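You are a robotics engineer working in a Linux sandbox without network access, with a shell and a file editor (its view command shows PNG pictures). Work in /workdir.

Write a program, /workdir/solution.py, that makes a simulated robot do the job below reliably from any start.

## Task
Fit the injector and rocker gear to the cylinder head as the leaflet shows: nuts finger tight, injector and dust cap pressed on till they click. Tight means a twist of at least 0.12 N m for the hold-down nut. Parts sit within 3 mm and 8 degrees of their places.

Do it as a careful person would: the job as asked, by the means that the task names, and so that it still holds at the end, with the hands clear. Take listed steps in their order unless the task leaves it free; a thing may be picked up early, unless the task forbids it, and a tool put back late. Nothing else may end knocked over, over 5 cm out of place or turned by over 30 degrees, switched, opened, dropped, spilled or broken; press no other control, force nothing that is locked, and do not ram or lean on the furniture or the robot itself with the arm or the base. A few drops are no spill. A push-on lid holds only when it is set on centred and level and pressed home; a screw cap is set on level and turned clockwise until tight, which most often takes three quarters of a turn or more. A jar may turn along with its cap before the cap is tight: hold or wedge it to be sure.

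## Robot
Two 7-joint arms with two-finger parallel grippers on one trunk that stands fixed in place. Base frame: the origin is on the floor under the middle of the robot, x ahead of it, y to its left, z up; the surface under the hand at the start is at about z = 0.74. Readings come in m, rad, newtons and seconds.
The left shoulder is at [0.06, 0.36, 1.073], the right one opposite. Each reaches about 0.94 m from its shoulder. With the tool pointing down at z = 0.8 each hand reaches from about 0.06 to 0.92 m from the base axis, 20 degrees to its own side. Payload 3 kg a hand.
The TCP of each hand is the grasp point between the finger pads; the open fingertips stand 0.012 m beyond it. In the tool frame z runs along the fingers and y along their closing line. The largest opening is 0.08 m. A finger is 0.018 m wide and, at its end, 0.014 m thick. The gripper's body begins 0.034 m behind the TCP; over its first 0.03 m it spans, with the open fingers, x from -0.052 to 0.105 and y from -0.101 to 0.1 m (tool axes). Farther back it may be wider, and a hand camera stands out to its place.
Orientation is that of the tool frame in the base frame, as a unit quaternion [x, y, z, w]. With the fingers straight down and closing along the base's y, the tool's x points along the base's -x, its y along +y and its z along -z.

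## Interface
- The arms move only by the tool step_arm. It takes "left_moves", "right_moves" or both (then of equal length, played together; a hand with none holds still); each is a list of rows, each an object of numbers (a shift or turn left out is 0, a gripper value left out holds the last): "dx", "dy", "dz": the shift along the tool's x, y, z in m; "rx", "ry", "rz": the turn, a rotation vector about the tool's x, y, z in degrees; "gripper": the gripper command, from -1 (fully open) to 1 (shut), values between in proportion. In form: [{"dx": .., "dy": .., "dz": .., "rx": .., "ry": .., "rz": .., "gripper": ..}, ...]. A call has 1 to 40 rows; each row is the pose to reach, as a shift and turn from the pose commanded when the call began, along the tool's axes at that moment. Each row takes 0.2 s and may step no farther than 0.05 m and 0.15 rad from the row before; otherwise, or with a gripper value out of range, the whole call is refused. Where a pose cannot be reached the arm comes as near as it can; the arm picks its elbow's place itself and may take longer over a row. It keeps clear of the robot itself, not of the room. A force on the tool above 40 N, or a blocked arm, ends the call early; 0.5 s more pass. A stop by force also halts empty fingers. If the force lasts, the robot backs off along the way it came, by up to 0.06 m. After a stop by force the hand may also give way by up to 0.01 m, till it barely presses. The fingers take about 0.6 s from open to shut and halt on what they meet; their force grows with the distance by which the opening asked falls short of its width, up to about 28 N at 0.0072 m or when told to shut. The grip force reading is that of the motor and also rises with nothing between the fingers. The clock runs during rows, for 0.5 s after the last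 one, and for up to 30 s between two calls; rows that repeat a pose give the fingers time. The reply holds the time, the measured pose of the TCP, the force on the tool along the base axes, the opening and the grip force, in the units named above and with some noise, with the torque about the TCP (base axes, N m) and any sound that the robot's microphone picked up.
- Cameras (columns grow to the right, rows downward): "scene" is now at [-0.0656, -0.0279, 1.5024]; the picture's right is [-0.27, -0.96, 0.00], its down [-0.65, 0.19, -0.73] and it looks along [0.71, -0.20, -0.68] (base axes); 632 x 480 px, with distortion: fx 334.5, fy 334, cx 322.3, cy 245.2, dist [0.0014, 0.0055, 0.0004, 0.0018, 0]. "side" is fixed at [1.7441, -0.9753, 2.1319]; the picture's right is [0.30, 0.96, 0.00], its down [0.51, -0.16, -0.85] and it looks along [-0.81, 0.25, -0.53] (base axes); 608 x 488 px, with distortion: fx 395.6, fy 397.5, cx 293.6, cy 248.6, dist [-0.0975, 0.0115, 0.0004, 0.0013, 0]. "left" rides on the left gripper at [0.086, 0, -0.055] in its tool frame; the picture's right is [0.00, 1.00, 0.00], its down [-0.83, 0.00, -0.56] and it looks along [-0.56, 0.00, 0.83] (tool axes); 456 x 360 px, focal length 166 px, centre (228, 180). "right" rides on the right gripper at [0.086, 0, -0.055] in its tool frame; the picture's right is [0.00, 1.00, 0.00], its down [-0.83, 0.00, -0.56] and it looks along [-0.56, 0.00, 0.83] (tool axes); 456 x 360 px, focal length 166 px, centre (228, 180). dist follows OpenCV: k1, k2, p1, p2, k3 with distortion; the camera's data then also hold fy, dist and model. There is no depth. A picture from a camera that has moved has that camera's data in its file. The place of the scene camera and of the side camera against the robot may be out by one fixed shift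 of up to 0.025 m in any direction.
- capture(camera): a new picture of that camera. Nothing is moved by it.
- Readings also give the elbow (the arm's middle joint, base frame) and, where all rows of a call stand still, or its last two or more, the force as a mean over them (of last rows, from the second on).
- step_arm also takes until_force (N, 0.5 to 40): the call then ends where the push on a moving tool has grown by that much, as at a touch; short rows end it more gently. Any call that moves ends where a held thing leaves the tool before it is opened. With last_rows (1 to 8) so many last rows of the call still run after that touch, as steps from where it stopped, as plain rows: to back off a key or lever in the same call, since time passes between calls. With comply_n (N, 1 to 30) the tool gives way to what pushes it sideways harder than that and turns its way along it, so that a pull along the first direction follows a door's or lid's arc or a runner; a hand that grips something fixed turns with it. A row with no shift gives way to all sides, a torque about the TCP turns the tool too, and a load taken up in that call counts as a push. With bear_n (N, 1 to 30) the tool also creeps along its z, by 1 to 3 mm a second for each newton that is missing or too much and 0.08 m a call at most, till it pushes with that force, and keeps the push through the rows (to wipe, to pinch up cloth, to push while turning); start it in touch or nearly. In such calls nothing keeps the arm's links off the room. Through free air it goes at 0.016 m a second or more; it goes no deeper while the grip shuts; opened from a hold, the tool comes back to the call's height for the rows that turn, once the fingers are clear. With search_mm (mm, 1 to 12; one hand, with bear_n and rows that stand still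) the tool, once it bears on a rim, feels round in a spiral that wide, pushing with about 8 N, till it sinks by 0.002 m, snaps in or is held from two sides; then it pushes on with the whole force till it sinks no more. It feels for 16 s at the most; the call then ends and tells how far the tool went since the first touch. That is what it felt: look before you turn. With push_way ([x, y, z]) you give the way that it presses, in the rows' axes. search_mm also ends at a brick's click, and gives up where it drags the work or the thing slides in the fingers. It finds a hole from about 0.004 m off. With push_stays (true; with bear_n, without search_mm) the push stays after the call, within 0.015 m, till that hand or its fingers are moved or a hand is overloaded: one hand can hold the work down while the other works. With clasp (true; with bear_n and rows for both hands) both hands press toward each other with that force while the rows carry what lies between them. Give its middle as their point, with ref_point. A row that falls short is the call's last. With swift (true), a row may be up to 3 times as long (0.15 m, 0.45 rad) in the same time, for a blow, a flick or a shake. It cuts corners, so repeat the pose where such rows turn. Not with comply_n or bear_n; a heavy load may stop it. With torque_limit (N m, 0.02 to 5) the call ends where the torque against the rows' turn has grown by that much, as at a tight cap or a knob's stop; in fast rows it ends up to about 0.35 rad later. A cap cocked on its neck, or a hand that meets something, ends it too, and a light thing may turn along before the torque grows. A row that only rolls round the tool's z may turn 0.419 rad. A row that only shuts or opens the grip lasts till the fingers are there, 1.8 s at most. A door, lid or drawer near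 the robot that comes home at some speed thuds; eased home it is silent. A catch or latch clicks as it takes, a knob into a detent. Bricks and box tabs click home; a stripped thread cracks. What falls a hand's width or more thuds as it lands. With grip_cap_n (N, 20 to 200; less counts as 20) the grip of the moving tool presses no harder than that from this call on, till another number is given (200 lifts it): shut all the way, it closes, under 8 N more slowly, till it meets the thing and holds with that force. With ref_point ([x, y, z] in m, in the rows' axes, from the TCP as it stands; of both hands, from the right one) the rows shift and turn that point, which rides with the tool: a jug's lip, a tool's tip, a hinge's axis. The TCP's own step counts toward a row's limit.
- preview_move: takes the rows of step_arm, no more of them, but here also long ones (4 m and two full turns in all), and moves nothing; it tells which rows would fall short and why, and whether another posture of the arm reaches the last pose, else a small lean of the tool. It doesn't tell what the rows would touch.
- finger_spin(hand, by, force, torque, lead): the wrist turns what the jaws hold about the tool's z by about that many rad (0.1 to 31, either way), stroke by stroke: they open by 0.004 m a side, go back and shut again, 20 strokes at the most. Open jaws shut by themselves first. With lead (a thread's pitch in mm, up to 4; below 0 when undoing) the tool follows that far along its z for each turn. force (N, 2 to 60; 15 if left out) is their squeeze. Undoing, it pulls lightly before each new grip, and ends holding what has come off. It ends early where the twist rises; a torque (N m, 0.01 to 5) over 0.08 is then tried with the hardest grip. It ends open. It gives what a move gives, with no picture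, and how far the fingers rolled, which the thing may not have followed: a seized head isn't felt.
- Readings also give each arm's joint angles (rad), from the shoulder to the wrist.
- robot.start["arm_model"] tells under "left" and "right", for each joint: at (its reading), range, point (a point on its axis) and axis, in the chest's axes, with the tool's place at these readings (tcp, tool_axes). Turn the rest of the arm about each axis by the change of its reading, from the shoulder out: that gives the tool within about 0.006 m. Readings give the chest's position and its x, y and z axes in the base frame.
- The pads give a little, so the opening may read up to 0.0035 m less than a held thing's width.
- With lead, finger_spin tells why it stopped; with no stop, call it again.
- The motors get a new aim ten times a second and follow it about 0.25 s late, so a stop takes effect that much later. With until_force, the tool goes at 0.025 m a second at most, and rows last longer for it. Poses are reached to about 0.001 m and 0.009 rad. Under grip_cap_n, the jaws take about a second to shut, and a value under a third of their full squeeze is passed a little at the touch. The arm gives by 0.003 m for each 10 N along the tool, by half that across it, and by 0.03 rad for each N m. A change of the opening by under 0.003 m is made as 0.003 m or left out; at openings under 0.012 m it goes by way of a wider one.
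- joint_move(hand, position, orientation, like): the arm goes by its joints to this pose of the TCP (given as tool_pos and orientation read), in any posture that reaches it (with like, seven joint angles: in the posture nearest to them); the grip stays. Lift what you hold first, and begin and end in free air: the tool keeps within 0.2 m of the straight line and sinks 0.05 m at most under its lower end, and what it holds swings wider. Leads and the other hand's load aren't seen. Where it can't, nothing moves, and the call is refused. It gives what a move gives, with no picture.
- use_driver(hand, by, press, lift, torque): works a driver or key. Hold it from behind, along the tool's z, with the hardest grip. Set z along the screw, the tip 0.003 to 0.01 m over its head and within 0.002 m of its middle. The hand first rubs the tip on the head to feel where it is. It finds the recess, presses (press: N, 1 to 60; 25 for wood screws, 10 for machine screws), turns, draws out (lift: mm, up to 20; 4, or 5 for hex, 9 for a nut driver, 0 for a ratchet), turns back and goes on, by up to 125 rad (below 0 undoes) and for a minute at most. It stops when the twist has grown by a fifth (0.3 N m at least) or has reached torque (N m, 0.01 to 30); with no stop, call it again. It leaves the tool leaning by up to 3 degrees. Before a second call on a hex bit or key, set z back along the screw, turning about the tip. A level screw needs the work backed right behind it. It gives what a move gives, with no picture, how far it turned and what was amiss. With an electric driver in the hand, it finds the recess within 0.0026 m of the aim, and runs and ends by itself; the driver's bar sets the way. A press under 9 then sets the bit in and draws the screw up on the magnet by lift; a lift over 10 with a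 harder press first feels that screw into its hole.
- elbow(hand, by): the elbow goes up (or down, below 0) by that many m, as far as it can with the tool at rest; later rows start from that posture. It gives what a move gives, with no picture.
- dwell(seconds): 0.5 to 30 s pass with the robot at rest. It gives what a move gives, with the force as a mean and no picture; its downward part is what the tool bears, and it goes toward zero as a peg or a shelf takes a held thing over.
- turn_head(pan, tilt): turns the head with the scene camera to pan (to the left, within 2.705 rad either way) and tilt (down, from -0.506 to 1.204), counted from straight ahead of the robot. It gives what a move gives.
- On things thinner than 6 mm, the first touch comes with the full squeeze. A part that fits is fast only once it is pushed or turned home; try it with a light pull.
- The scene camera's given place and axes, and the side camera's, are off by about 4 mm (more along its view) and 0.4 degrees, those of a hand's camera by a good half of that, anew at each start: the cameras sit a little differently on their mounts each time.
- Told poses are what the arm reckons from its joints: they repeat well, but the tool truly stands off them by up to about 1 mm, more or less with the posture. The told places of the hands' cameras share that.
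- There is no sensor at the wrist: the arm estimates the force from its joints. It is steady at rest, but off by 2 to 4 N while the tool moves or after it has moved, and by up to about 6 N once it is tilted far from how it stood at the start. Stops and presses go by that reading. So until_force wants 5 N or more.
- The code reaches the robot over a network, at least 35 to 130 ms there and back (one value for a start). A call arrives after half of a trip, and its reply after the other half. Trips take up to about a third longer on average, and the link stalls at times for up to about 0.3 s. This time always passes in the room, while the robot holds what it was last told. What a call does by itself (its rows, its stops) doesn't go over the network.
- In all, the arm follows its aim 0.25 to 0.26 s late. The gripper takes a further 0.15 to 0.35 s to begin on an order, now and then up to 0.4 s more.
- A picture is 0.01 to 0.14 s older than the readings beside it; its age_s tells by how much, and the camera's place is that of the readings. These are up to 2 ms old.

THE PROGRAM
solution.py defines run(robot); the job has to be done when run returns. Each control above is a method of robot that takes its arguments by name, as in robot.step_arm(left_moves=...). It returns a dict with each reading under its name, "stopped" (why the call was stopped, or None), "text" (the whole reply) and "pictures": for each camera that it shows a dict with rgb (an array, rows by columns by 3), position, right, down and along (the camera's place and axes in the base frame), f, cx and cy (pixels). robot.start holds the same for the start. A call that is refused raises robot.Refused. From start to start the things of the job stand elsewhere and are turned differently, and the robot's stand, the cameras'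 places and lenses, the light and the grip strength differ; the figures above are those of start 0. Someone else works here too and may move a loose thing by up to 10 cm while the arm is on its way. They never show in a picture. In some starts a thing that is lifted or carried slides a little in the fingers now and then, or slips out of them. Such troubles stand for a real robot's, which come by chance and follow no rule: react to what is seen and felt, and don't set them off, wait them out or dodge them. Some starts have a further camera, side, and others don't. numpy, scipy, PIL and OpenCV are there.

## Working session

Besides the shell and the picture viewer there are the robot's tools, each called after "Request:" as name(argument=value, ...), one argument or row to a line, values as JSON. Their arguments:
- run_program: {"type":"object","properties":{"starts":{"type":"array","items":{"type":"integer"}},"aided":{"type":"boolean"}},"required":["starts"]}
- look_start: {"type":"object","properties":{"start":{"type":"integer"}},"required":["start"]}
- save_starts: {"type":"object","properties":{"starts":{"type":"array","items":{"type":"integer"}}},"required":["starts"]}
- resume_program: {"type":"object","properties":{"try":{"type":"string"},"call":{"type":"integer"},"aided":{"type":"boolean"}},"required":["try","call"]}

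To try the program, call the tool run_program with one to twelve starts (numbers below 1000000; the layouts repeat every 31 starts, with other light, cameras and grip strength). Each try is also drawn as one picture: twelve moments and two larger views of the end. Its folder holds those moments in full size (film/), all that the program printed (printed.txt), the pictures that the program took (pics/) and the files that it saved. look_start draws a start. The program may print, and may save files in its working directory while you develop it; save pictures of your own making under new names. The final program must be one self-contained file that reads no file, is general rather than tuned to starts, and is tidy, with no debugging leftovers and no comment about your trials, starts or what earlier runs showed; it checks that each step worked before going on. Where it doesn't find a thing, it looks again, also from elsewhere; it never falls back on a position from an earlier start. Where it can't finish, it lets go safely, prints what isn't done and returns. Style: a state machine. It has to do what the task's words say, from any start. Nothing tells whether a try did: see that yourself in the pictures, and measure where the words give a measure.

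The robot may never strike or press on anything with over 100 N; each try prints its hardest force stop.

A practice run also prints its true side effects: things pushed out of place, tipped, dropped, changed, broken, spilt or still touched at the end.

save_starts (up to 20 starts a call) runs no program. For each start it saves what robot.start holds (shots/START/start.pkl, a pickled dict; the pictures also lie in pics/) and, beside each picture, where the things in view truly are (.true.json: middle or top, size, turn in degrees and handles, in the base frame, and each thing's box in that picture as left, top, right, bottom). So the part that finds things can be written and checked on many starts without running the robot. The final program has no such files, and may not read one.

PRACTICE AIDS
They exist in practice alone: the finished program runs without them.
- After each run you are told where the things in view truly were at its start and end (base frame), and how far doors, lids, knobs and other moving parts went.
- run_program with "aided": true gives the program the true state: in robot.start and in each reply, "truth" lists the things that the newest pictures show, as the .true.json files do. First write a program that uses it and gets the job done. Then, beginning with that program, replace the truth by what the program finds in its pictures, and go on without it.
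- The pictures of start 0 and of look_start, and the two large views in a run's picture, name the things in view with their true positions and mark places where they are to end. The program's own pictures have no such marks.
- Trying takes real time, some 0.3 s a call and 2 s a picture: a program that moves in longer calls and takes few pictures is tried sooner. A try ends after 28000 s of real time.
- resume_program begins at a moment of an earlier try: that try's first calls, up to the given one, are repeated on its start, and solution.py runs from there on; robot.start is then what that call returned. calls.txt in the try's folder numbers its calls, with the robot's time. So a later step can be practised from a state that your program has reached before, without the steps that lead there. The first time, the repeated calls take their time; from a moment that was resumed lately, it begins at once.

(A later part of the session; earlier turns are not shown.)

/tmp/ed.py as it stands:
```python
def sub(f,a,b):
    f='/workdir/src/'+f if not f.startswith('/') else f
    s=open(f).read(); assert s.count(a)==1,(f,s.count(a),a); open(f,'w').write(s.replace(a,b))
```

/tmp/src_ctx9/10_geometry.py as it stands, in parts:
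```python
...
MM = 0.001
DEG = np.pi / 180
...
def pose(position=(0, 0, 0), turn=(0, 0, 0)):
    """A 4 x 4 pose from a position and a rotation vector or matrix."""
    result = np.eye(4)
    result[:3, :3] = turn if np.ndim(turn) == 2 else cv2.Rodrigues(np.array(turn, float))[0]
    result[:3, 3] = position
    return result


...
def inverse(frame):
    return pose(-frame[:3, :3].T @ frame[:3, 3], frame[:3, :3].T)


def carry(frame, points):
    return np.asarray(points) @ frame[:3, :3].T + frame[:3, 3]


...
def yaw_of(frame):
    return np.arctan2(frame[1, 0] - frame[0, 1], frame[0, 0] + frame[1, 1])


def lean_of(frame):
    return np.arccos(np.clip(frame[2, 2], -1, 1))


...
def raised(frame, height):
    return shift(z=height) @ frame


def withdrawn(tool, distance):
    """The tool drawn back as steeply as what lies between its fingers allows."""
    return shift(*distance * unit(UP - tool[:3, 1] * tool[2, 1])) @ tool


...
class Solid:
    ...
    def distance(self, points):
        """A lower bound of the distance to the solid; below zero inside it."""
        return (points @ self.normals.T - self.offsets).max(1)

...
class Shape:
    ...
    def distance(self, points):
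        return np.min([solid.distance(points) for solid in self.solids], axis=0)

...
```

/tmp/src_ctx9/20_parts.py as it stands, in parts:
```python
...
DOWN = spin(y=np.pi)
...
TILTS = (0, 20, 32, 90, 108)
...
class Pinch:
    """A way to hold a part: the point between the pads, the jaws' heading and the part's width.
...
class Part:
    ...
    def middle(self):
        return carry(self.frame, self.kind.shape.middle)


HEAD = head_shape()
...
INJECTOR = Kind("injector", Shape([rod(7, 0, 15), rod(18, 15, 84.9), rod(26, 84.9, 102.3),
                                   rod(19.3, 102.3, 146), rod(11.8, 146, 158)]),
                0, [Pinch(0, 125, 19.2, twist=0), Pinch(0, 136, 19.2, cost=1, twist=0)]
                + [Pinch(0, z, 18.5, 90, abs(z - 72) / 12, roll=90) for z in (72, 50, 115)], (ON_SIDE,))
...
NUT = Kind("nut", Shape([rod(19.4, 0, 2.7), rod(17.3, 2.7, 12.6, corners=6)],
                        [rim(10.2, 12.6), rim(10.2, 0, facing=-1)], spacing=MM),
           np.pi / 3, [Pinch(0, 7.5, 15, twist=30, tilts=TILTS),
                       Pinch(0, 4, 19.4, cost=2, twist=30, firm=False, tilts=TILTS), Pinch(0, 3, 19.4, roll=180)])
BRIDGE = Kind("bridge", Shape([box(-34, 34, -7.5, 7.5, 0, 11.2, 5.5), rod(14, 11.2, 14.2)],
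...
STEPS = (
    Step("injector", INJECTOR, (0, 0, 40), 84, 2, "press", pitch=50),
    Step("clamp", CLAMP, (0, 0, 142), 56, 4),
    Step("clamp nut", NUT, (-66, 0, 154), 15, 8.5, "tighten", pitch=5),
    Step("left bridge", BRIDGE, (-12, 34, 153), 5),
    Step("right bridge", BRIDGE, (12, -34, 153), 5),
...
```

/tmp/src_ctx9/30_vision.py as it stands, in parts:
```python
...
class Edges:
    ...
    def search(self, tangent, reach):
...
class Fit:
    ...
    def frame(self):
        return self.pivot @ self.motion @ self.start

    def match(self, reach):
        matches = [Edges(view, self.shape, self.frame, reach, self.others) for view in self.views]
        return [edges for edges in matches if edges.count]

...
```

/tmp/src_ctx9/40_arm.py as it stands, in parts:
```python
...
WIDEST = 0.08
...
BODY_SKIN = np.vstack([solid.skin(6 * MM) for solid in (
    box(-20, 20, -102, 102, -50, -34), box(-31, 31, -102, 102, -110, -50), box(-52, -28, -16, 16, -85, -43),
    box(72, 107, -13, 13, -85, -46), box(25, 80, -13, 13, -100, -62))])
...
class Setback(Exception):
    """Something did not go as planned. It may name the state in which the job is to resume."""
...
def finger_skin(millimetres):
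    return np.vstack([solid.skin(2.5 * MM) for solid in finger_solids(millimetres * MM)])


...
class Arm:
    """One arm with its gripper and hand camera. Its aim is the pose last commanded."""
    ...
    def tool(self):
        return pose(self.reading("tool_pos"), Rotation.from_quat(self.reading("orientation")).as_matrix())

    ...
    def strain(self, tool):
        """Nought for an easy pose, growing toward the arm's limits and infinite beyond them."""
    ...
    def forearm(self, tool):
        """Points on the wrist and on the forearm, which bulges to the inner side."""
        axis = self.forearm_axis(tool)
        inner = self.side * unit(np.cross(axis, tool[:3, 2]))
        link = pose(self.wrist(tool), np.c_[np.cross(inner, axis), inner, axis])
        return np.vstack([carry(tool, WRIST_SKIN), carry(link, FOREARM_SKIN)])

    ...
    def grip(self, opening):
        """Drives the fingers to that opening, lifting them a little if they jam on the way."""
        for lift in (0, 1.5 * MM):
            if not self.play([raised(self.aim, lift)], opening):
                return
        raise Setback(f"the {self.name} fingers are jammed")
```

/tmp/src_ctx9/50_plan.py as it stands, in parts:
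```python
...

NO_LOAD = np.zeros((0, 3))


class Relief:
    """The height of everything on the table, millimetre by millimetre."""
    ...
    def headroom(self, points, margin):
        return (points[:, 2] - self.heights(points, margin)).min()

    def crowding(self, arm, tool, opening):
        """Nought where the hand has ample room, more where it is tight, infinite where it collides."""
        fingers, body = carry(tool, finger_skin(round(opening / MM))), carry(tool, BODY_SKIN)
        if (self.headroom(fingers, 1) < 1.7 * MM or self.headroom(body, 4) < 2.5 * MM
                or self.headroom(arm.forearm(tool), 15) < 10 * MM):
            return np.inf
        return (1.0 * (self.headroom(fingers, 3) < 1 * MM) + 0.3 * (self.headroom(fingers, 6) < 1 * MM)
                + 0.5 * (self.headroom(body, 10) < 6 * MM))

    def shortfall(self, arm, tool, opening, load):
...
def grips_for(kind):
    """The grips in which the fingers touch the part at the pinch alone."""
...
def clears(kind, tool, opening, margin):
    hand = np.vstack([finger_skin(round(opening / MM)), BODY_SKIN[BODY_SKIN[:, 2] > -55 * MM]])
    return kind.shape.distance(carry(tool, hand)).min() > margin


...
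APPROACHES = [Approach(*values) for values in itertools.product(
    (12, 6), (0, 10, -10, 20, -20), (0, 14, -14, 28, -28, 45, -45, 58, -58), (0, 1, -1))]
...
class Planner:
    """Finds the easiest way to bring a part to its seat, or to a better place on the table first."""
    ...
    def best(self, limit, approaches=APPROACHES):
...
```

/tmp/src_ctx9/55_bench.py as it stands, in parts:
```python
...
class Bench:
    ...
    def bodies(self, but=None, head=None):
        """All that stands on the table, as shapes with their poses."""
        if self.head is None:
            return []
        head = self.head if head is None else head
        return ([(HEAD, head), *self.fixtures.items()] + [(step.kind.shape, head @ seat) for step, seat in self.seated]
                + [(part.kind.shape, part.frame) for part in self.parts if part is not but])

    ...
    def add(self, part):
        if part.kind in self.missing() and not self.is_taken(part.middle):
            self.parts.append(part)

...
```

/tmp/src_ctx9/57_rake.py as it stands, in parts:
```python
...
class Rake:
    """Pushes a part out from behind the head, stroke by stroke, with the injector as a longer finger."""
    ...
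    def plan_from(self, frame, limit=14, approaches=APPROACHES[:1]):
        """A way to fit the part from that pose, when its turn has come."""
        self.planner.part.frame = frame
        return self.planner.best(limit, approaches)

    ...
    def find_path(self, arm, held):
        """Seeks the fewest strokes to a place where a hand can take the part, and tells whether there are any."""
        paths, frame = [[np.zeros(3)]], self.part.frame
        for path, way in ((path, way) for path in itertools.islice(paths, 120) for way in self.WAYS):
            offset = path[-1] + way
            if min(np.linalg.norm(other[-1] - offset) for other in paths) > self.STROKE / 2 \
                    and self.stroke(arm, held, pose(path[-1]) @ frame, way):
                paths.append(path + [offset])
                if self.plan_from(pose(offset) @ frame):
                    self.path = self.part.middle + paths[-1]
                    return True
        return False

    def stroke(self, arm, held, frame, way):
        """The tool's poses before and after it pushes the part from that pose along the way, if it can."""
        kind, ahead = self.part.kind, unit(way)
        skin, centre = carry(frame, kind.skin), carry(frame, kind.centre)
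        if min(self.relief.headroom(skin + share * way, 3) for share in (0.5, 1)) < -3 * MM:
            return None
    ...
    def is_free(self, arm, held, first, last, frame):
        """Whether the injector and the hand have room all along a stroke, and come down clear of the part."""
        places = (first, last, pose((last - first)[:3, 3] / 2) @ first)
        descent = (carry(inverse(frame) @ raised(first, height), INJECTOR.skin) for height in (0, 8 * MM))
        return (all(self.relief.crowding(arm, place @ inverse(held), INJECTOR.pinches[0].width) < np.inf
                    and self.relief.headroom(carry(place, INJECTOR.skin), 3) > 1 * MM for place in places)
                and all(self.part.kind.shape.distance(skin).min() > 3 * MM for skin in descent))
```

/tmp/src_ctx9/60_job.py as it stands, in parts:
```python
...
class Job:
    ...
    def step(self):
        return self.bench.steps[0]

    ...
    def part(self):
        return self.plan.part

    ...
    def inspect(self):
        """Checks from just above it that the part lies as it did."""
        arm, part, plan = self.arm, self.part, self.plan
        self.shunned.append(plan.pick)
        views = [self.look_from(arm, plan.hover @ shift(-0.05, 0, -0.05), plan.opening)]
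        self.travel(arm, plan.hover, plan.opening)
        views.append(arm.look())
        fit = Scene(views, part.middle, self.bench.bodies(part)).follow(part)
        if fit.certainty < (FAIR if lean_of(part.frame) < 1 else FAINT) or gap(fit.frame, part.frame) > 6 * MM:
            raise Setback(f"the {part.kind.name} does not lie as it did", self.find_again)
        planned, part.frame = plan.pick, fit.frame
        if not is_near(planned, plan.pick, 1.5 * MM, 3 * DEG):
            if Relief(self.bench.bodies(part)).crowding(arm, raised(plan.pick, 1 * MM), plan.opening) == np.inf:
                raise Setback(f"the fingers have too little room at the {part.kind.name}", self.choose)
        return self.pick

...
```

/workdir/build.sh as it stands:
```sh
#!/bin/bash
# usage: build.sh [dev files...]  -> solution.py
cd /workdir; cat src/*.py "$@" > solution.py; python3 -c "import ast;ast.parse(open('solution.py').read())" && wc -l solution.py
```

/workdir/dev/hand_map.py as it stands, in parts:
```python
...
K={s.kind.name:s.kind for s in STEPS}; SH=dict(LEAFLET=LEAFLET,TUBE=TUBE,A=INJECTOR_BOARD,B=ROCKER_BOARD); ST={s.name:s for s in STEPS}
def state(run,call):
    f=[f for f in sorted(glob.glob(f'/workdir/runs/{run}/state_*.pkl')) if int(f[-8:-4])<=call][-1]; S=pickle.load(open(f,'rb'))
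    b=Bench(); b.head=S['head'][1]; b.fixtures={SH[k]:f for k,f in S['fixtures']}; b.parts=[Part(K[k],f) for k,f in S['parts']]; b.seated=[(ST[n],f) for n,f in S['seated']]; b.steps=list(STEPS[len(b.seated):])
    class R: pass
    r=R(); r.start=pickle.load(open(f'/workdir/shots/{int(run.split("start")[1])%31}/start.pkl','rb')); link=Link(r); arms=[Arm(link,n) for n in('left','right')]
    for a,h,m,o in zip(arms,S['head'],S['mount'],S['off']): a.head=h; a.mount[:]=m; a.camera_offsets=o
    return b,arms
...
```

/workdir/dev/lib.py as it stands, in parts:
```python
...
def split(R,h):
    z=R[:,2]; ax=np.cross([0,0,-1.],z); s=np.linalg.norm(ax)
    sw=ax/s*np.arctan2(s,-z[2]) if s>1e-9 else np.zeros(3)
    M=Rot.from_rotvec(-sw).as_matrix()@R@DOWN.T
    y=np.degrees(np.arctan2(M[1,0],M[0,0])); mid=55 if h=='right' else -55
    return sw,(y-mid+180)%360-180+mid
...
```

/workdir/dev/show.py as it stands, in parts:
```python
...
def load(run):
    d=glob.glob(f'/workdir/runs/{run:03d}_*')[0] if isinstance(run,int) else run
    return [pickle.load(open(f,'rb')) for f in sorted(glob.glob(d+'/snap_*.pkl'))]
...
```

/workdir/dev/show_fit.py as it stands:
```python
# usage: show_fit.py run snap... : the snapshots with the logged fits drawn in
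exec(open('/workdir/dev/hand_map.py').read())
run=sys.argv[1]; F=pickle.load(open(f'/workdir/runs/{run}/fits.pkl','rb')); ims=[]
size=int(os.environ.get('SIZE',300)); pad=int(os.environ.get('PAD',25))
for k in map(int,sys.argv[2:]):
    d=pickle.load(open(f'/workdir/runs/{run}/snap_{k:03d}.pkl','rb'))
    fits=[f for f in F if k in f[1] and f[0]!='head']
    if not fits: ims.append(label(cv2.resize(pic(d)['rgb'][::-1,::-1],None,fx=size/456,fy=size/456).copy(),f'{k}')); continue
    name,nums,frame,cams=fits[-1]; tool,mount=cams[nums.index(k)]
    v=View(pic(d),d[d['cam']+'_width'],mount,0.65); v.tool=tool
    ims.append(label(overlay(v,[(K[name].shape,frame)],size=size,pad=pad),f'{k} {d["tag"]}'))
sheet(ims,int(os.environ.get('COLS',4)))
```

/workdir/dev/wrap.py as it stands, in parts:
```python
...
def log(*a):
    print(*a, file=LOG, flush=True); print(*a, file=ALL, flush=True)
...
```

```bash
cd /workdir; grep -n "nut\|push_out\|cap" runs/025_start161/log.txt | grep -v "^.*#.*step_a" | cut -c1-190 | head -60
```

```text
13:  recognise dust cap v[32, 33] sup 0.64 moved [-0.  -0.2 -0.2][0.  0.  0.6] at [842.5 -76.4 739.8] lean 0 err [ 0.5 -0.4 -0.9] true tilt 0 yaw 164.0
14:  recognise nut v[34, 35] sup 0.57 moved [-0.   0.  -0.3][  0.   0. -12.] at [500.1 173.1 739.7] lean 0 err [-0.9  0.1 -1. ] true tilt 0 yaw -73.0
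15:  recognise nut v[36, 37] sup 0.49 moved [ 0.4 -0.1  0. ][-0.   0.   1.5] at [792.7 -75.9 740. ] lean 0 err [-0.3  0.1 -0.7] true tilt 0 yaw -1.0
27:== push_out [injector] #213 t=407 cpu=160 mb=303 pic 61
29:  recognise dust cap v[61] sup 0.70 moved [-0.   0.2 -0. ][-0.   0.   0.1] at [842.4 -76.8 740. ] lean 0 err [ 0.4 -0.8 -0.8] true tilt 0 yaw 164.0
33:  recognise dust cap v[62] sup 0.68 moved [ 0.  -0.1 -0. ][-0.   0.  -0.1] at [852.1 -50.9 740. ] lean 0 err [ 0.1 -0.9 -0.8] true tilt 0 yaw 152.0
35:  recognise dust cap v[63] sup 0.72 moved [ 0.1  0.1 -0. ][-0.  0.  0.] at [851.8 -51.3 740. ] lean 0 err [-0.2 -1.3 -0.8] true tilt 0 yaw 152.0
39:  recognise dust cap v[64] sup 0.69 moved [ 0.   0.1 -0. ][-0.   0.   0.1] at [829.5 -66.1 740. ] lean 0 err [-0.4 -1.1 -0.8] true tilt 0 yaw 173.0
41:  recognise dust cap v[65] sup 0.73 moved [-0.1  0.1 -0. ][-0.  0. -0.] at [830.2 -65.9 740. ] lean 0 err [ 0.2 -0.9 -0.8] true tilt 0 yaw 173.0
45:  recognise dust cap v[66] sup 0.71 moved [-0.1  0.6 -0. ][-0.  0.  0.] at [817.4 -90.6 740. ] lean 0 err [ 0.4 -1.6 -0.8] true tilt 0 yaw -178.0
47:  recognise dust cap v[67] sup 0.70 moved [-0.1  0.  -0. ][-0.   0.   0.2] at [817.5 -90.1 740. ] lean 0 err [ 0.5 -1.1 -0.8] true tilt 0 yaw -178.0
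51:  recognise dust cap v[68] sup 0.71 moved [-0.   0.1 -0. ][-0.   0.  -0.1] at [ 805.9 -114.5  740. ] lean 0 err [-0.1 -1.5 -0.8] true tilt 0 yaw -161.0
53:  recognise dust cap v[69] sup 0.75 moved [ 0.   0.1 -0. ][-0.   0.   0.1] at [ 805.6 -113.6  740. ] lean 0 err [-0.4 -0.6 -0.8] true tilt 0 yaw -161.0
57:  recognise dust cap v[70] sup 0.75 moved [ 0.   0.1 -0. ][-0.  0.  0.] at [ 801.9 -141.8  740. ] lean 0 err [-0.1 -0.8 -0.8] true tilt 0 yaw -149.0
58:== push_out [injector] #266 t=538 cpu=223 mb=303 pic 71
60:  recognise nut v[71] sup 0.71 moved [-0.  -0.1  0. ][0.  0.  0.5] at [792.7 -77.1 740. ] lean 0 err [-0.3 -1.1 -0.7] true tilt 0 yaw -1.0
64:  recognise nut v[72] sup 0.51 moved [-0.3 -0.1  0. ][-0.   0.   1.8] at [773.  -75.8 740. ] lean 0 err [-0.  -0.8 -0.7] true tilt 0 yaw 10.0
66:  recognise nut v[73] sup 0.48 moved [-0.  0. -0.][-0. -0. -0.] at [773.2 -75.7 740. ] lean 0 err [ 0.2 -0.7 -0.7] true tilt 0 yaw 10.0
70:  recognise nut v[74] sup 0.56 moved [-0.3 -0.4  0. ][-0.  0.  6.] at [761.7 -52.7 740. ] lean 0 err [-0.3 -0.7 -0.7] true tilt 0 yaw 40.0
71:== push_out [injector] #288 t=582 cpu=233 mb=303 pic 75
72:== push_out [injector] #288 t=582 cpu=237 mb=303 pic 75
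109:== choose [clamp nut] #334 t=651 cpu=244 mb=303 pic 84
110:== inspect [clamp nut] #334 t=651 cpu=245 mb=303 pic 84 plan left cost 0.7 pitch 0 x 0 depth 3.2 open 27 seat True lean 0
111:  follow d=0.8 nut v[84, 85] sup 0.61 moved [-0.1  0.   0.5][ 0.   0.  -0.2] at [500.3 172.8 740.5] lean 0 err [-0.7 -0.2 -0.2] true tilt 0 yaw -73.0
112:== pick [clamp nut] #341 t=662 cpu=245 mb=303 pic 86
115:  see_held nut v[86] sup 0.65  change [-0.5  0.   0. ][0. 0. 0.] err [-0.4 -0.1  0.6] true tilt 0 yaw -72.0
116:== align [clamp nut] #349 t=670 cpu=245 mb=303 pic 87
117:  see_held nut v[87] sup 0.69  change [ 0.1 -0.1  0. ][-0.  -0.3  0. ] err [-1.  -0.7  0.4] true tilt 0 yaw -90.0
119:  see_held nut v[88] sup 0.64  change [ 0.1  0.  -0. ][-0.  -0.2  0.1] err [-0.5 -0.2 -0.3] true tilt 1 yaw -90.0
121:== insert [clamp nut] #358 t=679 cpu=246 mb=303 pic 89 held [ 0.6 -0.1 16.7][  0.7 179.4   0.2]
124:== tighten [clamp nut] #360 t=681 cpu=246 mb=303 pic 89
129:== release [clamp nut] #371 t=846 cpu=246 mb=303 pic 89
131:== check [clamp nut] #373 t=848 cpu=246 mb=303 pic 89
133:  check nut v[89] sup 0.56 moved [ 0.1 -0.2  0.4][ -0.1   0.2 -10.7] at [ 573.6 -110.4  894.6] lean 0 err [-0.4 -0.4  0.9] true tilt 0 yaw -107.0
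245:== choose [left rocker nut] #544 t=1074 cpu=277 mb=303 pic 126
246:  EXC Setback('no nut can be gripped where it lies')
247:== recover [left rocker nut] #544 t=1074 cpu=294 mb=303 pic 126
248:== choose [left rocker nut] #544 t=1074 cpu=294 mb=303 pic 126
249:== survey [left rocker nut] #544 t=1074 cpu=294 mb=303 pic 126
250:== find_parts [left rocker nut] #579 t=1141 cpu=296 mb=303 pic 136
251:  recognise nut v[136, 137] sup 0.56 moved [-0.3 -0.  -0. ][ 0.  -0.   8.1] at [761.7 -51.9 740. ] lean 0 err [-0.3  0.1 -0.7] true tilt 0 yaw 40.0
252:== choose [left rocker nut] #586 t=1152 cpu=300 mb=303 pic 138
253:  EXC Setback('no nut can be gripped where it lies')
254:== recover [left rocker nut] #586 t=1152 cpu=317 mb=303 pic 138
255:== choose [left rocker nut] #586 t=1152 cpu=317 mb=303 pic 138
256:== survey [left rocker nut] #586 t=1152 cpu=317 mb=303 pic 138
257:== find_parts [left rocker nut] #621 t=1221 cpu=318 mb=303 pic 148
258:  recognise nut v[148, 149] sup 0.62 moved [0. 0. 0.][0.  0.  2.5] at [762.  -52.2 740. ] lean 0 err [ 0.  -0.2 -0.7] true tilt 0 yaw 40.0
259:== choose [left rocker nut] #627 t=1231 cpu=324 mb=303 pic 150
260:  EXC Setback('no nut can be gripped where it lies')
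261:== recover [left rocker nut] #627 t=1231 cpu=342 mb=303 pic 150
262:== choose [left rocker nut] #627 t=1231 cpu=342 mb=303 pic 150
263:== survey [left rocker nut] #627 t=1231 cpu=342 mb=303 pic 150
264:== find_parts [left rocker nut] #660 t=1299 cpu=343 mb=303 pic 160
265:  recognise nut v[160, 161] sup 0.61 moved [-0.  -0.   0.1][ 0.  -0.   2.3] at [761.8 -52.3 740.1] lean 0 err [-0.2 -0.3 -0.6] true tilt 0 yaw 40.0
266:== choose [left rocker nut] #669 t=1317 cpu=349 mb=303 pic 162
267:  EXC Setback('no nut can be gripped where it lies')
```

```bash
cd /workdir; cat dev/t_rake.py; cat dev/t_plan.py; cat dev/t_why2.py
```

```text
exec(open('/workdir/dev/data.py').read())
L=pickle.load(open('/workdir/dev/layouts.pkl','rb')); K={s.kind.name:s.kind for s in STEPS}; SH=dict(LEAFLET=LEAFLET,TUBE=TUBE,A=INJECTOR_BOARD,B=ROCKER_BOARD)
class R: pass
for s in map(int,sys.argv[1:]):
    r=R(); r.start=pickle.load(open(f'/workdir/shots/{s}/start.pkl','rb')); link=Link(r); arms=[Arm(link,n) for n in('left','right')]
    head,fx,P=L[s]; b=Bench(); b.head=head; b.fixtures={SH[n]:f for n,f in fx}; b.parts=[Part(K[n],f) for n,f in P]
    for a in arms:a.head=head
    inj=[p for p in b.parts if p.kind is INJECTOR][0]; t=time.time()
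    plans=[Planner([a],inj,STEPS[0],Relief(b.bodies(inj))).best(45) for a in arms]
    print(s,'head',head[:2,3],[(p.arm.name,round(p.cost),round(p.grip.pitch/DEG)) for p in plans if p])
    b.parts.remove(inj)
    for p in b.parts:
        if (p.middle-head[:3,3])[0]<0.1 or abs((p.middle-head[:3,3])[1])>0.25: continue
        t=time.time(); rk=Rake(arms,b,p); need=rk.is_needed(); need and print('  ',p.kind.name,(p.middle-head[:3,3])[:2],need,f'{time.time()-t:.0f}s',flush=True)
        if need:
            for pl in plans:
                if pl:
                    t=time.time(); held=inverse(pl.grip.tool); g=rk.path[-1] if rk.find_path(pl.arm,held) else None
                    txt=''
                    if g is not None:
                        st=rk.stroke_on_path(pl.arm,held); txt=f'n={len(rk.path)-1} lean {lean_of(st[0]@held)/DEG:.0f} heading {yaw_of(st[0]@DOWN)/DEG:.0f} strain {pl.arm.strain(st[0]):.1f}'
                    print('     ',pl.arm.name,None if g is None else (g-p.middle)[:2]*1000,txt,f'{time.time()-t:.0f}s',flush=True)
exec(open('/workdir/dev/data.py').read())
L=pickle.load(open('/workdir/dev/layouts.pkl','rb')); K={s.kind.name:s.kind for s in STEPS}; SH=dict(LEAFLET=LEAFLET,TUBE=TUBE,A=INJECTOR_BOARD,B=ROCKER_BOARD)
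class R: pass
def desc(pl,pick_only=False):
    g=pl.grip; rel=min((inverse(t@g.tool)@pl.stance for t in pl.part.kind.turns),key=lambda f:np.linalg.norm(turn_of(f)))
    return f"{pl.arm.name[0]}{pl.cost:.0f}"+(f"p{g.pitch/DEG:.0f}" if g.pitch else '')+(f"x{g.contact[0,3]*1000:.0f}" if g.contact[0,3] not in (0,-0.035) else '')+(f"h{yaw_of(g.pinch.frame)/DEG:.0f}" if abs(yaw_of(g.pinch.frame))>0.01 else '')+(f"d{g.depth*1000:.0f}" if g.depth<0.003 else '')+('~%.0f'%(np.linalg.norm(turn_of(rel))/DEG) if np.linalg.norm(turn_of(rel))>0.01 else '')+('O' if pl.opening>0.079 else '')
for s in map(int,sys.argv[1:]):
    r=R(); r.start=pickle.load(open(f'/workdir/shots/{s}/start.pkl','rb')); link=Link(r); arms=[Arm(link,n) for n in('left','right')]
    head,fx,P=L[s]; fix=[(SH[n],f) for n,f in fx]; parts=[Part(K[n],f) for n,f in P]
    for a in arms:a.head=head
    seated=[];out=[];t=time.time()
    for st in STEPS:
        txt=''
        for hop in range(4):
            opts=[]
            for p in parts:
                if p.kind is st.kind:
                    rel=Relief([(HEAD,head)]+fix+seated+[(q.kind.shape,q.frame) for q in parts if q is not p])
                    pl=Planner(arms,p,st,rel).best(limit=min([o[0].cost for o in opts]+[45]))
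                    if pl: opts.append((pl,p))
            if not opts:
                c=[p for p in parts if p.kind is st.kind][0]; txt+=f'--{st.name}{(c.middle-head[:3,3])[:2]}'; parts.remove(c); break
            pl,p=min(opts,key=lambda o:o[0].cost); txt+=desc(pl)
            if pl.to_seat: parts.remove(p); break
            p.frame=pl.target; txt+='>'
            if lean_of(p.frame)>0.1:
                tl=lean_of(p.frame)/DEG; txt+=f'({tl:.0f})'; ax=-np.sign(pl.grip.pitch)*pl.grip.contact[:3,1]; up=p.frame@spin(*-ax*tl*DEG)
                p.frame=up@spin(*ax*(0 if tl<50 else 103 if p.kind is NUT else 90)*DEG); p.frame=raised(p.frame,TABLE-carry(p.frame,p.kind.shape.corners)[:,2].min())
        else: txt+='LOOP'; parts.remove(p)
        out.append(txt); seated.append((st.kind.shape,head@st.seat))
    print(s,' '.join(out),f'({time.time()-t:.0f}s)',flush=True)
exec(open('/workdir/dev/hand_map.py').read())
import collections
L=pickle.load(open('/workdir/dev/layouts.pkl','rb')); s=2
class R: pass
r=R(); r.start=pickle.load(open(f'/workdir/shots/{s}/start.pkl','rb')); link=Link(r); arms=[Arm(link,n) for n in('left','right')]
head,fx,P=L[s]; b=Bench(); b.head=head; b.fixtures={SH[n]:f for n,f in fx}; b.parts=[Part(K[n],f) for n,f in P]
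p=max((p for p in b.parts if p.kind is BRIDGE),key=lambda p:p.middle[0]); st,bod=b.outlook(p); rel=Relief(bod); arm=arms[1]; out=[]
for g in grips_for(BRIDGE):
  for a in APPROACHES:
    if abs(a.twist)>g.pinch.twist or abs(g.pitch)>0.9: continue
    stance,op=a.stance(BRIDGE,g)
    for t in BRIDGE.turns:
        pick=p.frame@t@stance
        if arm.strain(pick)==np.inf or abs(pick[2,1])>0.45: continue
        f=rel.headroom(carry(pick,finger_skin(round(op/MM))),1); bd=rel.headroom(carry(pick,BODY_SKIN),4); fa=rel.headroom(arm.forearm(pick),15)
        out.append((min(f-1.7*MM,bd-2.5*MM,fa-0.01)*1000,f*1000,bd*1000,fa*1000,g.pitch/DEG,g.contact[0,3]*1000,g.depth*1000,a.roll/DEG,a.twist/DEG,a.aside,arm.strain(withdrawn(pick,0.05)),clears(BRIDGE,stance,op,1.5*MM)))
print(len(out)); 
for o in sorted(out,reverse=True)[:12]: print(np.array(o))
```

```bash
cd /workdir; grep -n "recognise nut" runs/025_start205/log.txt | cut -c1-190; cat > dev/t_why3.py <<'E'
# usage: t_why3.py run call kind x y : the best headrooms of picks
exec(open('/workdir/dev/hand_map.py').read())
run,call,kind=sys.argv[1],int(sys.argv[2]),K[sys.argv[3]]
b,arms=state(run,call); p=min((p for p in b.parts if p.kind is kind),key=lambda p:np.linalg.norm(p.middle[:2]-np.array(sys.argv[4:6],float)))
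print((p.middle-b.head[:3,3])*1000,yaw_of(p.frame)/DEG); rel=Relief(b.bodies(p)); out=[]
for g in grips_for(kind):
  for a in APPROACHES:
    if abs(a.twist)>g.pinch.twist or g.pinch.roll: continue
    stance,op=a.stance(kind,g)
    for t in kind.turns:
        pick=p.frame@t@stance
        if pick[2,2]>-0.6 or abs(pick[2,1])>0.45: continue
        arm=min(arms,key=lambda a:a.strain(pick))
        if arm.strain(pick)==np.inf: continue
        f=rel.headroom(carry(pick,finger_skin(round(op/MM))),1); bd=rel.headroom(carry(pick,BODY_SKIN),4)
        if min(f,bd)<-0.02: continue
        fa=rel.headroom(arm.forearm(pick),15)
        out.append((min(f-1.7*MM,bd-2.5*MM,fa-0.01)*1000,f*1000,bd*1000,fa*1000,g.pitch/DEG,g.width*1000,g.depth*1000,a.roll/DEG,a.twist/DEG,a.aside,arm.strain(withdrawn(pick,0.05)),clears(kind,stance,op,1.5*MM),rel.crowding(arm,withdrawn(pick,0.03),op),yaw_of(pick@DOWN)/DEG))
print(len(out),'min finger body forearm pitch width depth roll twist aside strain clears crowd yaw'); 
for o in sorted(out,reverse=True)[:16]: print(np.array(o))
E
ls runs/025_start205/state* | tail -22 | tr '\n' ' '; grep -n "no nut" -B1 runs/025_start205/log.txt | head -3
```

```text
14:  recognise nut v[34, 35] sup 0.49 moved [-0.  -0.   0.3][-0.   0.  -0.3] at [769.4 101.  740.3] lean 0 err [ 0.4  0.  -0.4] true tilt 0 yaw -14.0
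15:  recognise nut v[36, 37] sup 0.61 moved [ 0.4 -0.2  0.1][-0.4  0.5  4.5] at [530.4 157.  746.5] lean 40 err [0.3 0.2 0.4] true tilt 38 yaw -86.0
16:  recognise nut v[38, 39] sup 0.52 moved [-0. -0. -0.][-0.   0.   0.1] at [ 528.9 -114.   740. ] lean 0 err [-0.1  0.  -0.7] true tilt 0 yaw 94.0
212:  recognise nut v[117, 118] sup 0.49 moved [-0.1  0.1 -0.1][ 0.  -0.  -6.4] at [ 529.3 -113.6  739.9] lean 0 err [ 0.3  0.4 -0.8] true tilt 0 yaw 94.0
219:  recognise nut v[129, 130] sup 0.49 moved [ 0.   0.1 -0.1][0.  0.  0.8] at [ 529.3 -113.5  739.9] lean 0 err [ 0.3  0.5 -0.8] true tilt 0 yaw 94.0
226:  recognise nut v[141, 142] sup 0.53 moved [-0.  0.  0.][0.  0.  0.1] at [ 529.2 -113.6  740. ] lean 0 err [ 0.2  0.4 -0.7] true tilt 0 yaw 94.0
runs/025_start205/state_0390.pkl runs/025_start205/state_0392.pkl runs/025_start205/state_0394.pkl runs/025_start205/state_0400.pkl runs/025_start205/state_0408.pkl runs/025_start205/state_0419.pkl runs/025_start205/state_0420.pkl runs/025_start205/state_0422.pkl runs/025_start205/state_0424.pkl runs/025_start205/state_0430.pkl runs/025_start205/state_0438.pkl runs/025_start205/state_0448.pkl runs/025_start205/state_0449.pkl runs/025_start205/state_0458.pkl runs/025_start205/state_0460.pkl runs/025_start205/state_0462.pkl runs/025_start205/state_0496.pkl runs/025_start205/state_0502.pkl runs/025_start205/state_0536.pkl runs/025_start205/state_0542.pkl runs/025_start205/state_0574.pkl runs/025_start205/state_0580.pkl 206-== choose [right rocker nut] #462 t=994 cpu=119 mb=225 pic 107
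207:  EXC Setback('no nut can be gripped where it lies')
--
```

```bash
cd /workdir; python3 dev/t_why3.py 025_start205 502 nut 0.529 -0.114; python3 dev/t_why3.py 025_start161 586 nut 0.76 -0.05; python3 dev/t_plan.py 19 6; SIZE=400 PAD=110 python3 dev/show_fit.py 025_start205 117 118 129
```

```text
19 l1 l2 l1 r1p-4x-20 r1p4x20 r1 r7p-12x-50~28 r1 r5d1 l19p45d-1~14O>(20)r0 r0 (50s)
6 l1 l2 l1 r1p-4x-20 r12p-4x-20d-1~10>r1p4x20 r1 r1p4d1 r0 l2 --right rocker nut[0.15 0.03] --dust cap[0.2  0.03] (60s)Traceback (most recent call last):
  File "/workdir/dev/t_why3.py", line 4, in <module>
    b,arms=state(run,call); p=min((p for p in b.parts if p.kind is kind),key=lambda p:np.linalg.norm(p.middle[:2]-np.array(sys.argv[4:6],float)))
                              ~~~^^^^^^^^^^^^^^^^^^^^^^^^^^^^^^^^^^^^^^^^^^^^^^^^^^^^^^^^^^^^^^^^^^^^^^^^^^^^^^^^^^^^^^^^^^^^^^^^^^^^^^^^^^^^^^^^
ValueError: min() iterable argument is empty
Traceback (most recent call last):
  File "/workdir/dev/t_why3.py", line 4, in <module>
    b,arms=state(run,call); p=min((p for p in b.parts if p.kind is kind),key=lambda p:np.linalg.norm(p.middle[:2]-np.array(sys.argv[4:6],float)))
                              ~~~^^^^^^^^^^^^^^^^^^^^^^^^^^^^^^^^^^^^^^^^^^^^^^^^^^^^^^^^^^^^^^^^^^^^^^^^^^^^^^^^^^^^^^^^^^^^^^^^^^^^^^^^^^^^^^^^
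ValueError: min() iterable argument is empty
```

View /workdir/view/a.png

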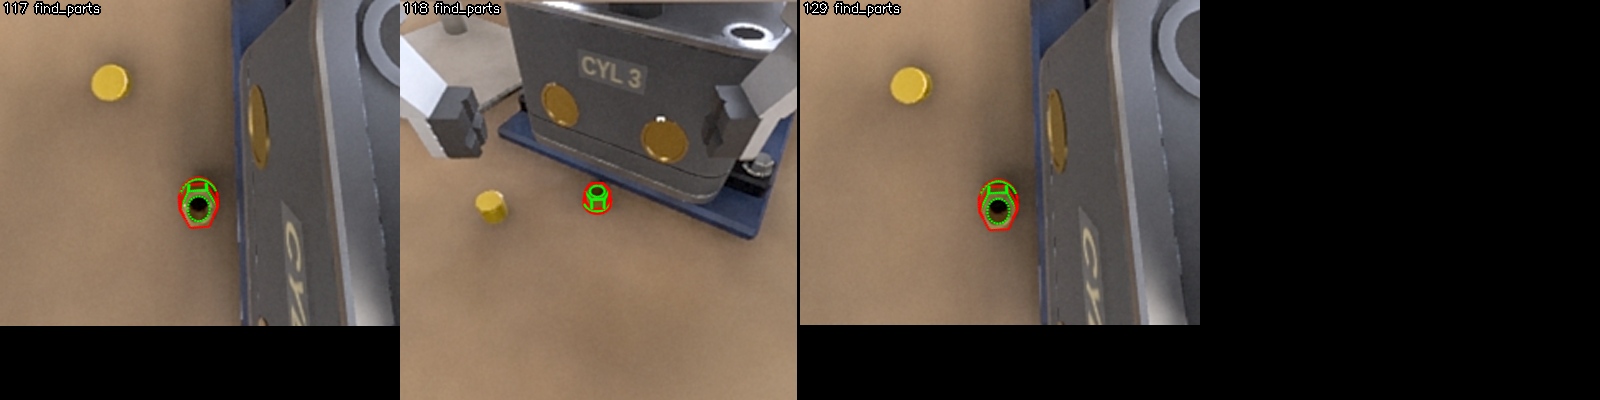

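```bash
cd /workdir; python3 dev/t_why3.py 025_start205 460 nut 0.529 -0.114; python3 dev/t_why3.py 025_start161 540 nut 0.76 -0.05 | head -8
```

```text
[-111.2    -4.12    6.37] 4.027066116512281
580 min finger body forearm pitch width depth roll twist aside strain clears crowd yaw
[ -0.23   1.47   8.39  52.38  45.    15.    -1.     0.   -14.     1.     2.17   1.     0.   170.03]
[ -0.23   1.47   8.39  52.96  45.    15.    -1.     0.   -14.     1.     2.16   1.     0.5  170.03]
[ -0.23   1.47  10.31  53.25  45.    15.    -1.     0.   -28.     1.     4.82   1.     0.8  156.03]
[ -0.23   1.47  10.31  53.51  45.    15.    -1.     0.   -28.     1.     4.87   1.     0.8  156.03]
[  -0.23    1.47    5.29   59.1    45.     15.     -1.      0.      0.     -1.      2.58    1.      0.5  -175.97]
[  -0.3     1.47    2.2    51.63   45.     15.     -1.      0.      0.      1.      2.08    1.      0.5  -175.97]
[  -0.3     1.47    2.2    51.     45.     15.     -1.      0.      0.      1.      2.08    1.      0.5  -175.97]
[ -3.38  -1.68   5.99  54.15  45.    15.    -1.   -10.   -14.     1.     5.03   1.     0.5  165.88]
[ -3.49  -1.79   7.75  56.86  45.    15.    -1.    10.   -28.     0.     3.83   1.     0.5  160.18]
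[ -3.49  -1.79   7.75  56.69  45.    15.    -1.    10.    28.     0.     4.33   1.     0.5  156.18]
[  -3.49   -1.79    7.75   57.78   45.     15.     -1.    -10.     28.      0.      2.02    1.      0.5  -152.12]
[ -3.73  -2.03   4.89  50.04  45.    19.4   -1.     0.   -14.     1.     2.16   1.     0.5  170.03]
[ -3.73  -2.03   4.89  50.62  45.    19.4   -1.     0.   -14.     1.     2.16   1.     0.5  170.03]
[ -3.73  -2.03   6.81  50.58  45.    19.4   -1.     0.   -28.     1.     4.9    1.     0.8  156.03]
[ -3.73  -2.03   6.81  50.83  45.    19.4   -1.     0.   -28.     1.     4.95   1.     1.8  156.03]
[  -3.73   -2.03    1.79   55.6    45.     19.4    -1.      0.      0.     -1.      2.59    1.      0.5  -175.97]
[121.73  57.     6.83] 8.30305435863318
0 min finger body forearm pitch width depth roll twist aside strain clears crowd yaw
```

```bash
cd /workdir; cat > /tmp/e1.py <<'E'
exec(open('/tmp/ed.py').read())
sub('50_plan.py','''NO_LOAD = np.zeros((0, 3))
''','''NO_LOAD = np.zeros((0, 3))
GRAZING = 10.0  # the cost of a pose in which the hand may just touch something
''')
sub('50_plan.py','''        if (self.headroom(fingers, 1) < 1.7 * MM or self.headroom(body, 4) < 2.5 * MM
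                or self.headroom(arm.forearm(tool), 15) < 10 * MM):
            return np.inf
        return (1.0 * (self.headroom(fingers, 3) < 1 * MM) + 0.3 * (self.headroom(fingers, 6) < 1 * MM)
                + 0.5 * (self.headroom(body, 10) < 6 * MM))
''','''        at_fingers = self.headroom(fingers, 1)
        if at_fingers < 0.7 * MM or self.headroom(body, 2) < 1.5 * MM or self.headroom(arm.forearm(tool), 15) < 10 * MM:
            return np.inf
        return (GRAZING * (at_fingers < 1.7 * MM or self.headroom(body, 4) < 2.5 * MM)
                + 1.0 * (self.headroom(fingers, 3) < 1 * MM) + 0.3 * (self.headroom(fingers, 6) < 1 * MM)
                + 0.5 * (self.headroom(body, 10) < 6 * MM))
''')
sub('57_rake.py','INJECTOR.pinches[0].width) < np.inf','INJECTOR.pinches[0].width) < GRAZING')
sub('60_job.py','''.crowding(arm, raised(plan.pick, 1 * MM), plan.opening) == np.inf:''','''.crowding(arm, raised(plan.pick, 0.5 * MM), plan.opening) == np.inf:''')
sub('20_parts.py','''           np.pi / 3, [Pinch(0, 7.5, 15, twist=30, tilts=TILTS),
''','''           np.pi / 3, [Pinch(0, 7.5, 15, twist=30, tilts=TILTS), Pinch(0, 9, 15, cost=2, twist=30, firm=False, tilts=TILTS),
''')
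sub('57_rake.py','''        """Seeks the fewest strokes to a place where a hand can take the part, and tells whether there are any."""
        paths, frame = [[np.zeros(3)]], self.part.frame
        for path, way in ((path, way) for path in itertools.islice(paths, 120) for way in self.WAYS):
            offset = path[-1] + way
            if min(np.linalg.norm(other[-1] - offset) for other in paths) > self.STROKE / 2 \\
                    and self.stroke(arm, held, pose(path[-1]) @ frame, way):
                paths.append(path + [offset])
                if self.plan_from(pose(offset) @ frame):
                    self.path = self.part.middle + paths[-1]
                    return True
        return False
''','''        """Seeks the fewest strokes to a place where a hand can take the part, and tells whether there are any.

        It keeps well off the head if it can, since a part that gets there cannot be pushed away again."""
        frame = self.part.frame
        for berth in (16 * MM, 0):
            paths = [[np.zeros(3)]]
            for path, way in ((path, way) for path in itertools.islice(paths, 120) for way in self.WAYS):
                offset = path[-1] + way
                skin = carry(inverse(self.head) @ pose(offset) @ frame, self.part.kind.skin)
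                if min(np.linalg.norm(other[-1] - offset) for other in paths) > self.STROKE / 2 \\
                        and HEAD.distance(skin).min() > berth and self.stroke(arm, held, pose(path[-1]) @ frame, way):
                    paths.append(path + [offset])
                    if self.plan_from(pose(offset) @ frame):
                        self.path = self.part.middle + paths[-1]
                        return True
        return False
''')
E
python3 /tmp/e1.py; awk 'length>120' src/*.py
cat > /tmp/t7.py <<'E'
exec(open('/workdir/dev/hand_map.py').read())
b,arms=state('025_start205',460); p=min((p for p in b.parts if p.kind is NUT),key=lambda p:p.middle[0]); t=time.time()
pl=Planner(arms,p,STEPS[9],Relief(b.bodies(p))).best(66); print(pl.cost,pl.arm.name,pl.grip.pitch/DEG,pl.grip.contact[2,3],pl.grip.depth,pl.opening,lean_of(pl.target)/DEG,time.time()-t)
b,arms=state('025_start161',266); inj=[p for p in b.parts if p.kind is INJECTOR][0]
pls=[Planner([a],inj,STEPS[0],Relief(b.bodies(inj))).best(45) for a in arms]
p=max((p for p in b.parts if p.kind is NUT),key=lambda p:p.middle[0])
for pl in filter(None,pls):
    rk=Rake(arms,b,p); t=time.time(); ok=rk.find_path(pl.arm,inverse(pl.grip.tool)); print(pl.arm.name,pl.cost,ok,ok and (np.array(rk.path)-b.head[:3,3])[:,:2].round(3).tolist(),time.time()-t)
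E
python3 /tmp/t7.py; grep -n "inspect \[injector" runs/025_start161/log.txt
```

```text
           np.pi / 3, [Pinch(0, 7.5, 15, twist=30, tilts=TILTS), Pinch(0, 9, 15, cost=2, twist=30, firm=False, tilts=TILTS),
19.44630490314134 left 45.0 0.009000000000000001 -0.001 0.08 19.999999999999993 33.790844440460205
left 0.5067386073104957 True [[0.153, 0.034], [0.138, 0.06], [0.138, 0.09], [0.138, 0.12], [0.112, 0.135], [0.082, 0.135]] 7.527417898178101
right 8.482571457766163 True [[0.153, 0.034], [0.138, 0.008], [0.138, -0.022], [0.138, -0.052], [0.138, -0.082], [0.138, -0.112]] 7.492559194564819
21:== inspect [injector] #198 t=355 cpu=159 mb=303 pic 58 plan left cost 0.5 pitch 0 x 0 depth 3.2 open 31 seat True lean 0
```

```bash
cd /workdir; cat > /tmp/e1.py <<'E'
exec(open('/tmp/ed.py').read())
sub('50_plan.py','GRAZING = 10.0','GRAZING = 25.0')
sub('20_parts.py','''           np.pi / 3, [Pinch(0, 7.5, 15, twist=30, tilts=TILTS), Pinch(0, 9, 15, cost=2, twist=30, firm=False, tilts=TILTS),
                       Pinch(0, 4, 19.4, cost=2, twist=30, firm=False, tilts=TILTS), Pinch(0, 3, 19.4, roll=180)])
''','''           np.pi / 3, [Pinch(0, 7.5, 15, twist=30, tilts=TILTS), Pinch(0, 3, 19.4, roll=180)]
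           + [Pinch(0, z, width, cost=2, twist=30, firm=False, tilts=TILTS) for z, width in ((9, 15), (4, 19.4))])
''')
E
python3 /tmp/e1.py; awk 'length>120' src/*.py
cat > /tmp/slips.py <<'E'
import glob,re,pickle,numpy as np
for f in sorted(glob.glob('/workdir/runs/02[2-5]*/log.txt')):
    run=f.split('/')[-2]; st=None; pick=None; t0=0
    S=sorted(glob.glob(f'/workdir/runs/{run}/state_*.pkl'))
    if not S: continue
    head=pickle.load(open(S[-1],'rb'))['head'][1]
    if head is None: continue
    for l in open(f):
        m=re.match(r'== (\w+) \[(.*?)\] #\d+ t=(\d+)',l)
        if m: st=m.groups()
        m=re.search(r't=(\d+).*pos=\[(.*?)\]',l)
        if m:
            t=int(m.group(1)); p=np.array(m.group(2).split(),float)
            if st[0]=='pick' and 'n=1 ' in l: pick=p; t0=t
            if 'left the tool' in l: print(run,st[:2],'dt',t-t0,'from pick',(p-pick).round(),'from head',(p-head[:3,3]*1000).round())
E
python3 /tmp/slips.py
```

```text
022_start107 ('align', 'short rocker') dt 4 from pick [28.  4. 65.] from head [-146.  -63.   89.]
022_start110 ('pick', 'clamp') dt 1 from pick [ 0. -0. 30.] from head [-133.  348.   52.]
022_start111 ('align', 'left bridge') dt 4 from pick [  0.  49. 120.] from head [ -26. -175.  136.]
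022_start111 ('align', 'right bridge') dt 5 from pick [-13.  31.  55.] from head [ 103. -200.   79.]
022_start94 ('pick', 'clamp') dt 1 from pick [-1. -0. 30.] from head [-213.   93.   46.]
022_start94 ('set_down', 'right rocker nut') dt 5 from pick [-326. -154.   65.] from head [-206.   43.   81.]
022_start95 ('set_down', 'left rocker nut') dt 5 from pick [-275. -169.   68.] from head [-151.   79.   84.]
024_start166 ('align', 'pedestal') dt 4 from pick [ 76.  79. 188.] from head [ -24. -106.  231.]
024_start169 ('align', 'short rocker') dt 3 from pick [ 34.   4. 108.] from head [-139.  -63.  130.]
024_start182 ('align', 'left bridge') dt 4 from pick [ 33.  30. 180.] from head [-122.  -49.  197.]
024_start182 ('pick', 'right bridge') dt 1 from pick [ 0.  0. 31.] from head [-232.  -50.   50.]
024_start182 ('pick', 'long rocker') dt 2 from pick [ 0.  0. 30.] from head [-250. -160.   51.]
024_start182 ('align', 'left rocker nut') dt 4 from pick [ 107. -220.  139.] from head [-14. 220. 157.]
025_start162 ('set_down', 'right rocker nut') dt 5 from pick [-189.  -65.   24.] from head [-99. 167.  47.]
025_start166 ('align', 'right bridge') dt 4 from pick [24. 13. 67.] from head [-174. -141.   82.]
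025_start166 ('pick', 'short rocker') dt 1 from pick [-1.  0. 30.] from head [  68. -440.   49.]
025_start166 ('align', 'short rocker') dt 4 from pick [-7. 70. 66.] from head [  85. -371.   90.]
025_start199 ('align', 'short rocker') dt 5 from pick [-34.  74.  99.] from head [ 143. -182.  118.]
025_start199 ('pick', 'short rocker') dt 1 from pick [-0. -0. 17.] from head [-229.  146.   58.]
```

```bash
cd /workdir; ./build.sh dev/wrap.py; cat > dev/chaos.py <<'E'

# ======================= dev only: drops parts on purpose, to exercise the recovery
import random
ODDS = {'injector': 0.45, 'clamp': 0.5, 'nut': 0.35, 'bridge': 0.45, 'pedestal': 0.8, 'long rocker': 0.6, 'short rocker': 0.6, 'dust cap': 0.6}
DECIDED = set(); RNG = [None]
_play = Arm.play
def play(self, poses, opening=None, **options):
    job = JOB[0]
    if job and job.held is not None and self is job.arm and STATE[0] in ('align', 'set_down') and not options and len(poses) > 3 and job.step.name not in DECIDED:
        DECIDED.add(job.step.name)
        if RNG[0] is None: RNG[0] = random.Random(str(job.link.robot.start['left_tool_pos']) + str(job.link.robot.start['pictures']['left']['rgb'].sum()))
        if RNG[0].random() < ODDS[job.step.kind.name]:
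            k = RNG[0].randint(1, min(6, len(poses) - 2))
            _play(self, poses[:k], opening)
            _play(self, poses[k:k + 2], min(job.plan.grip.width + 16 * MM, WIDEST))
            log('  CHAOS dropped', job.step.name, 'at', (self.tool[:3, 3] - job.bench.head[:3, 3]) * 1000)
            raise Setback('dropped on purpose')
    return _play(self, poses, opening, **options)
Arm.play = play
E
```

```text
2206 solution.py
```

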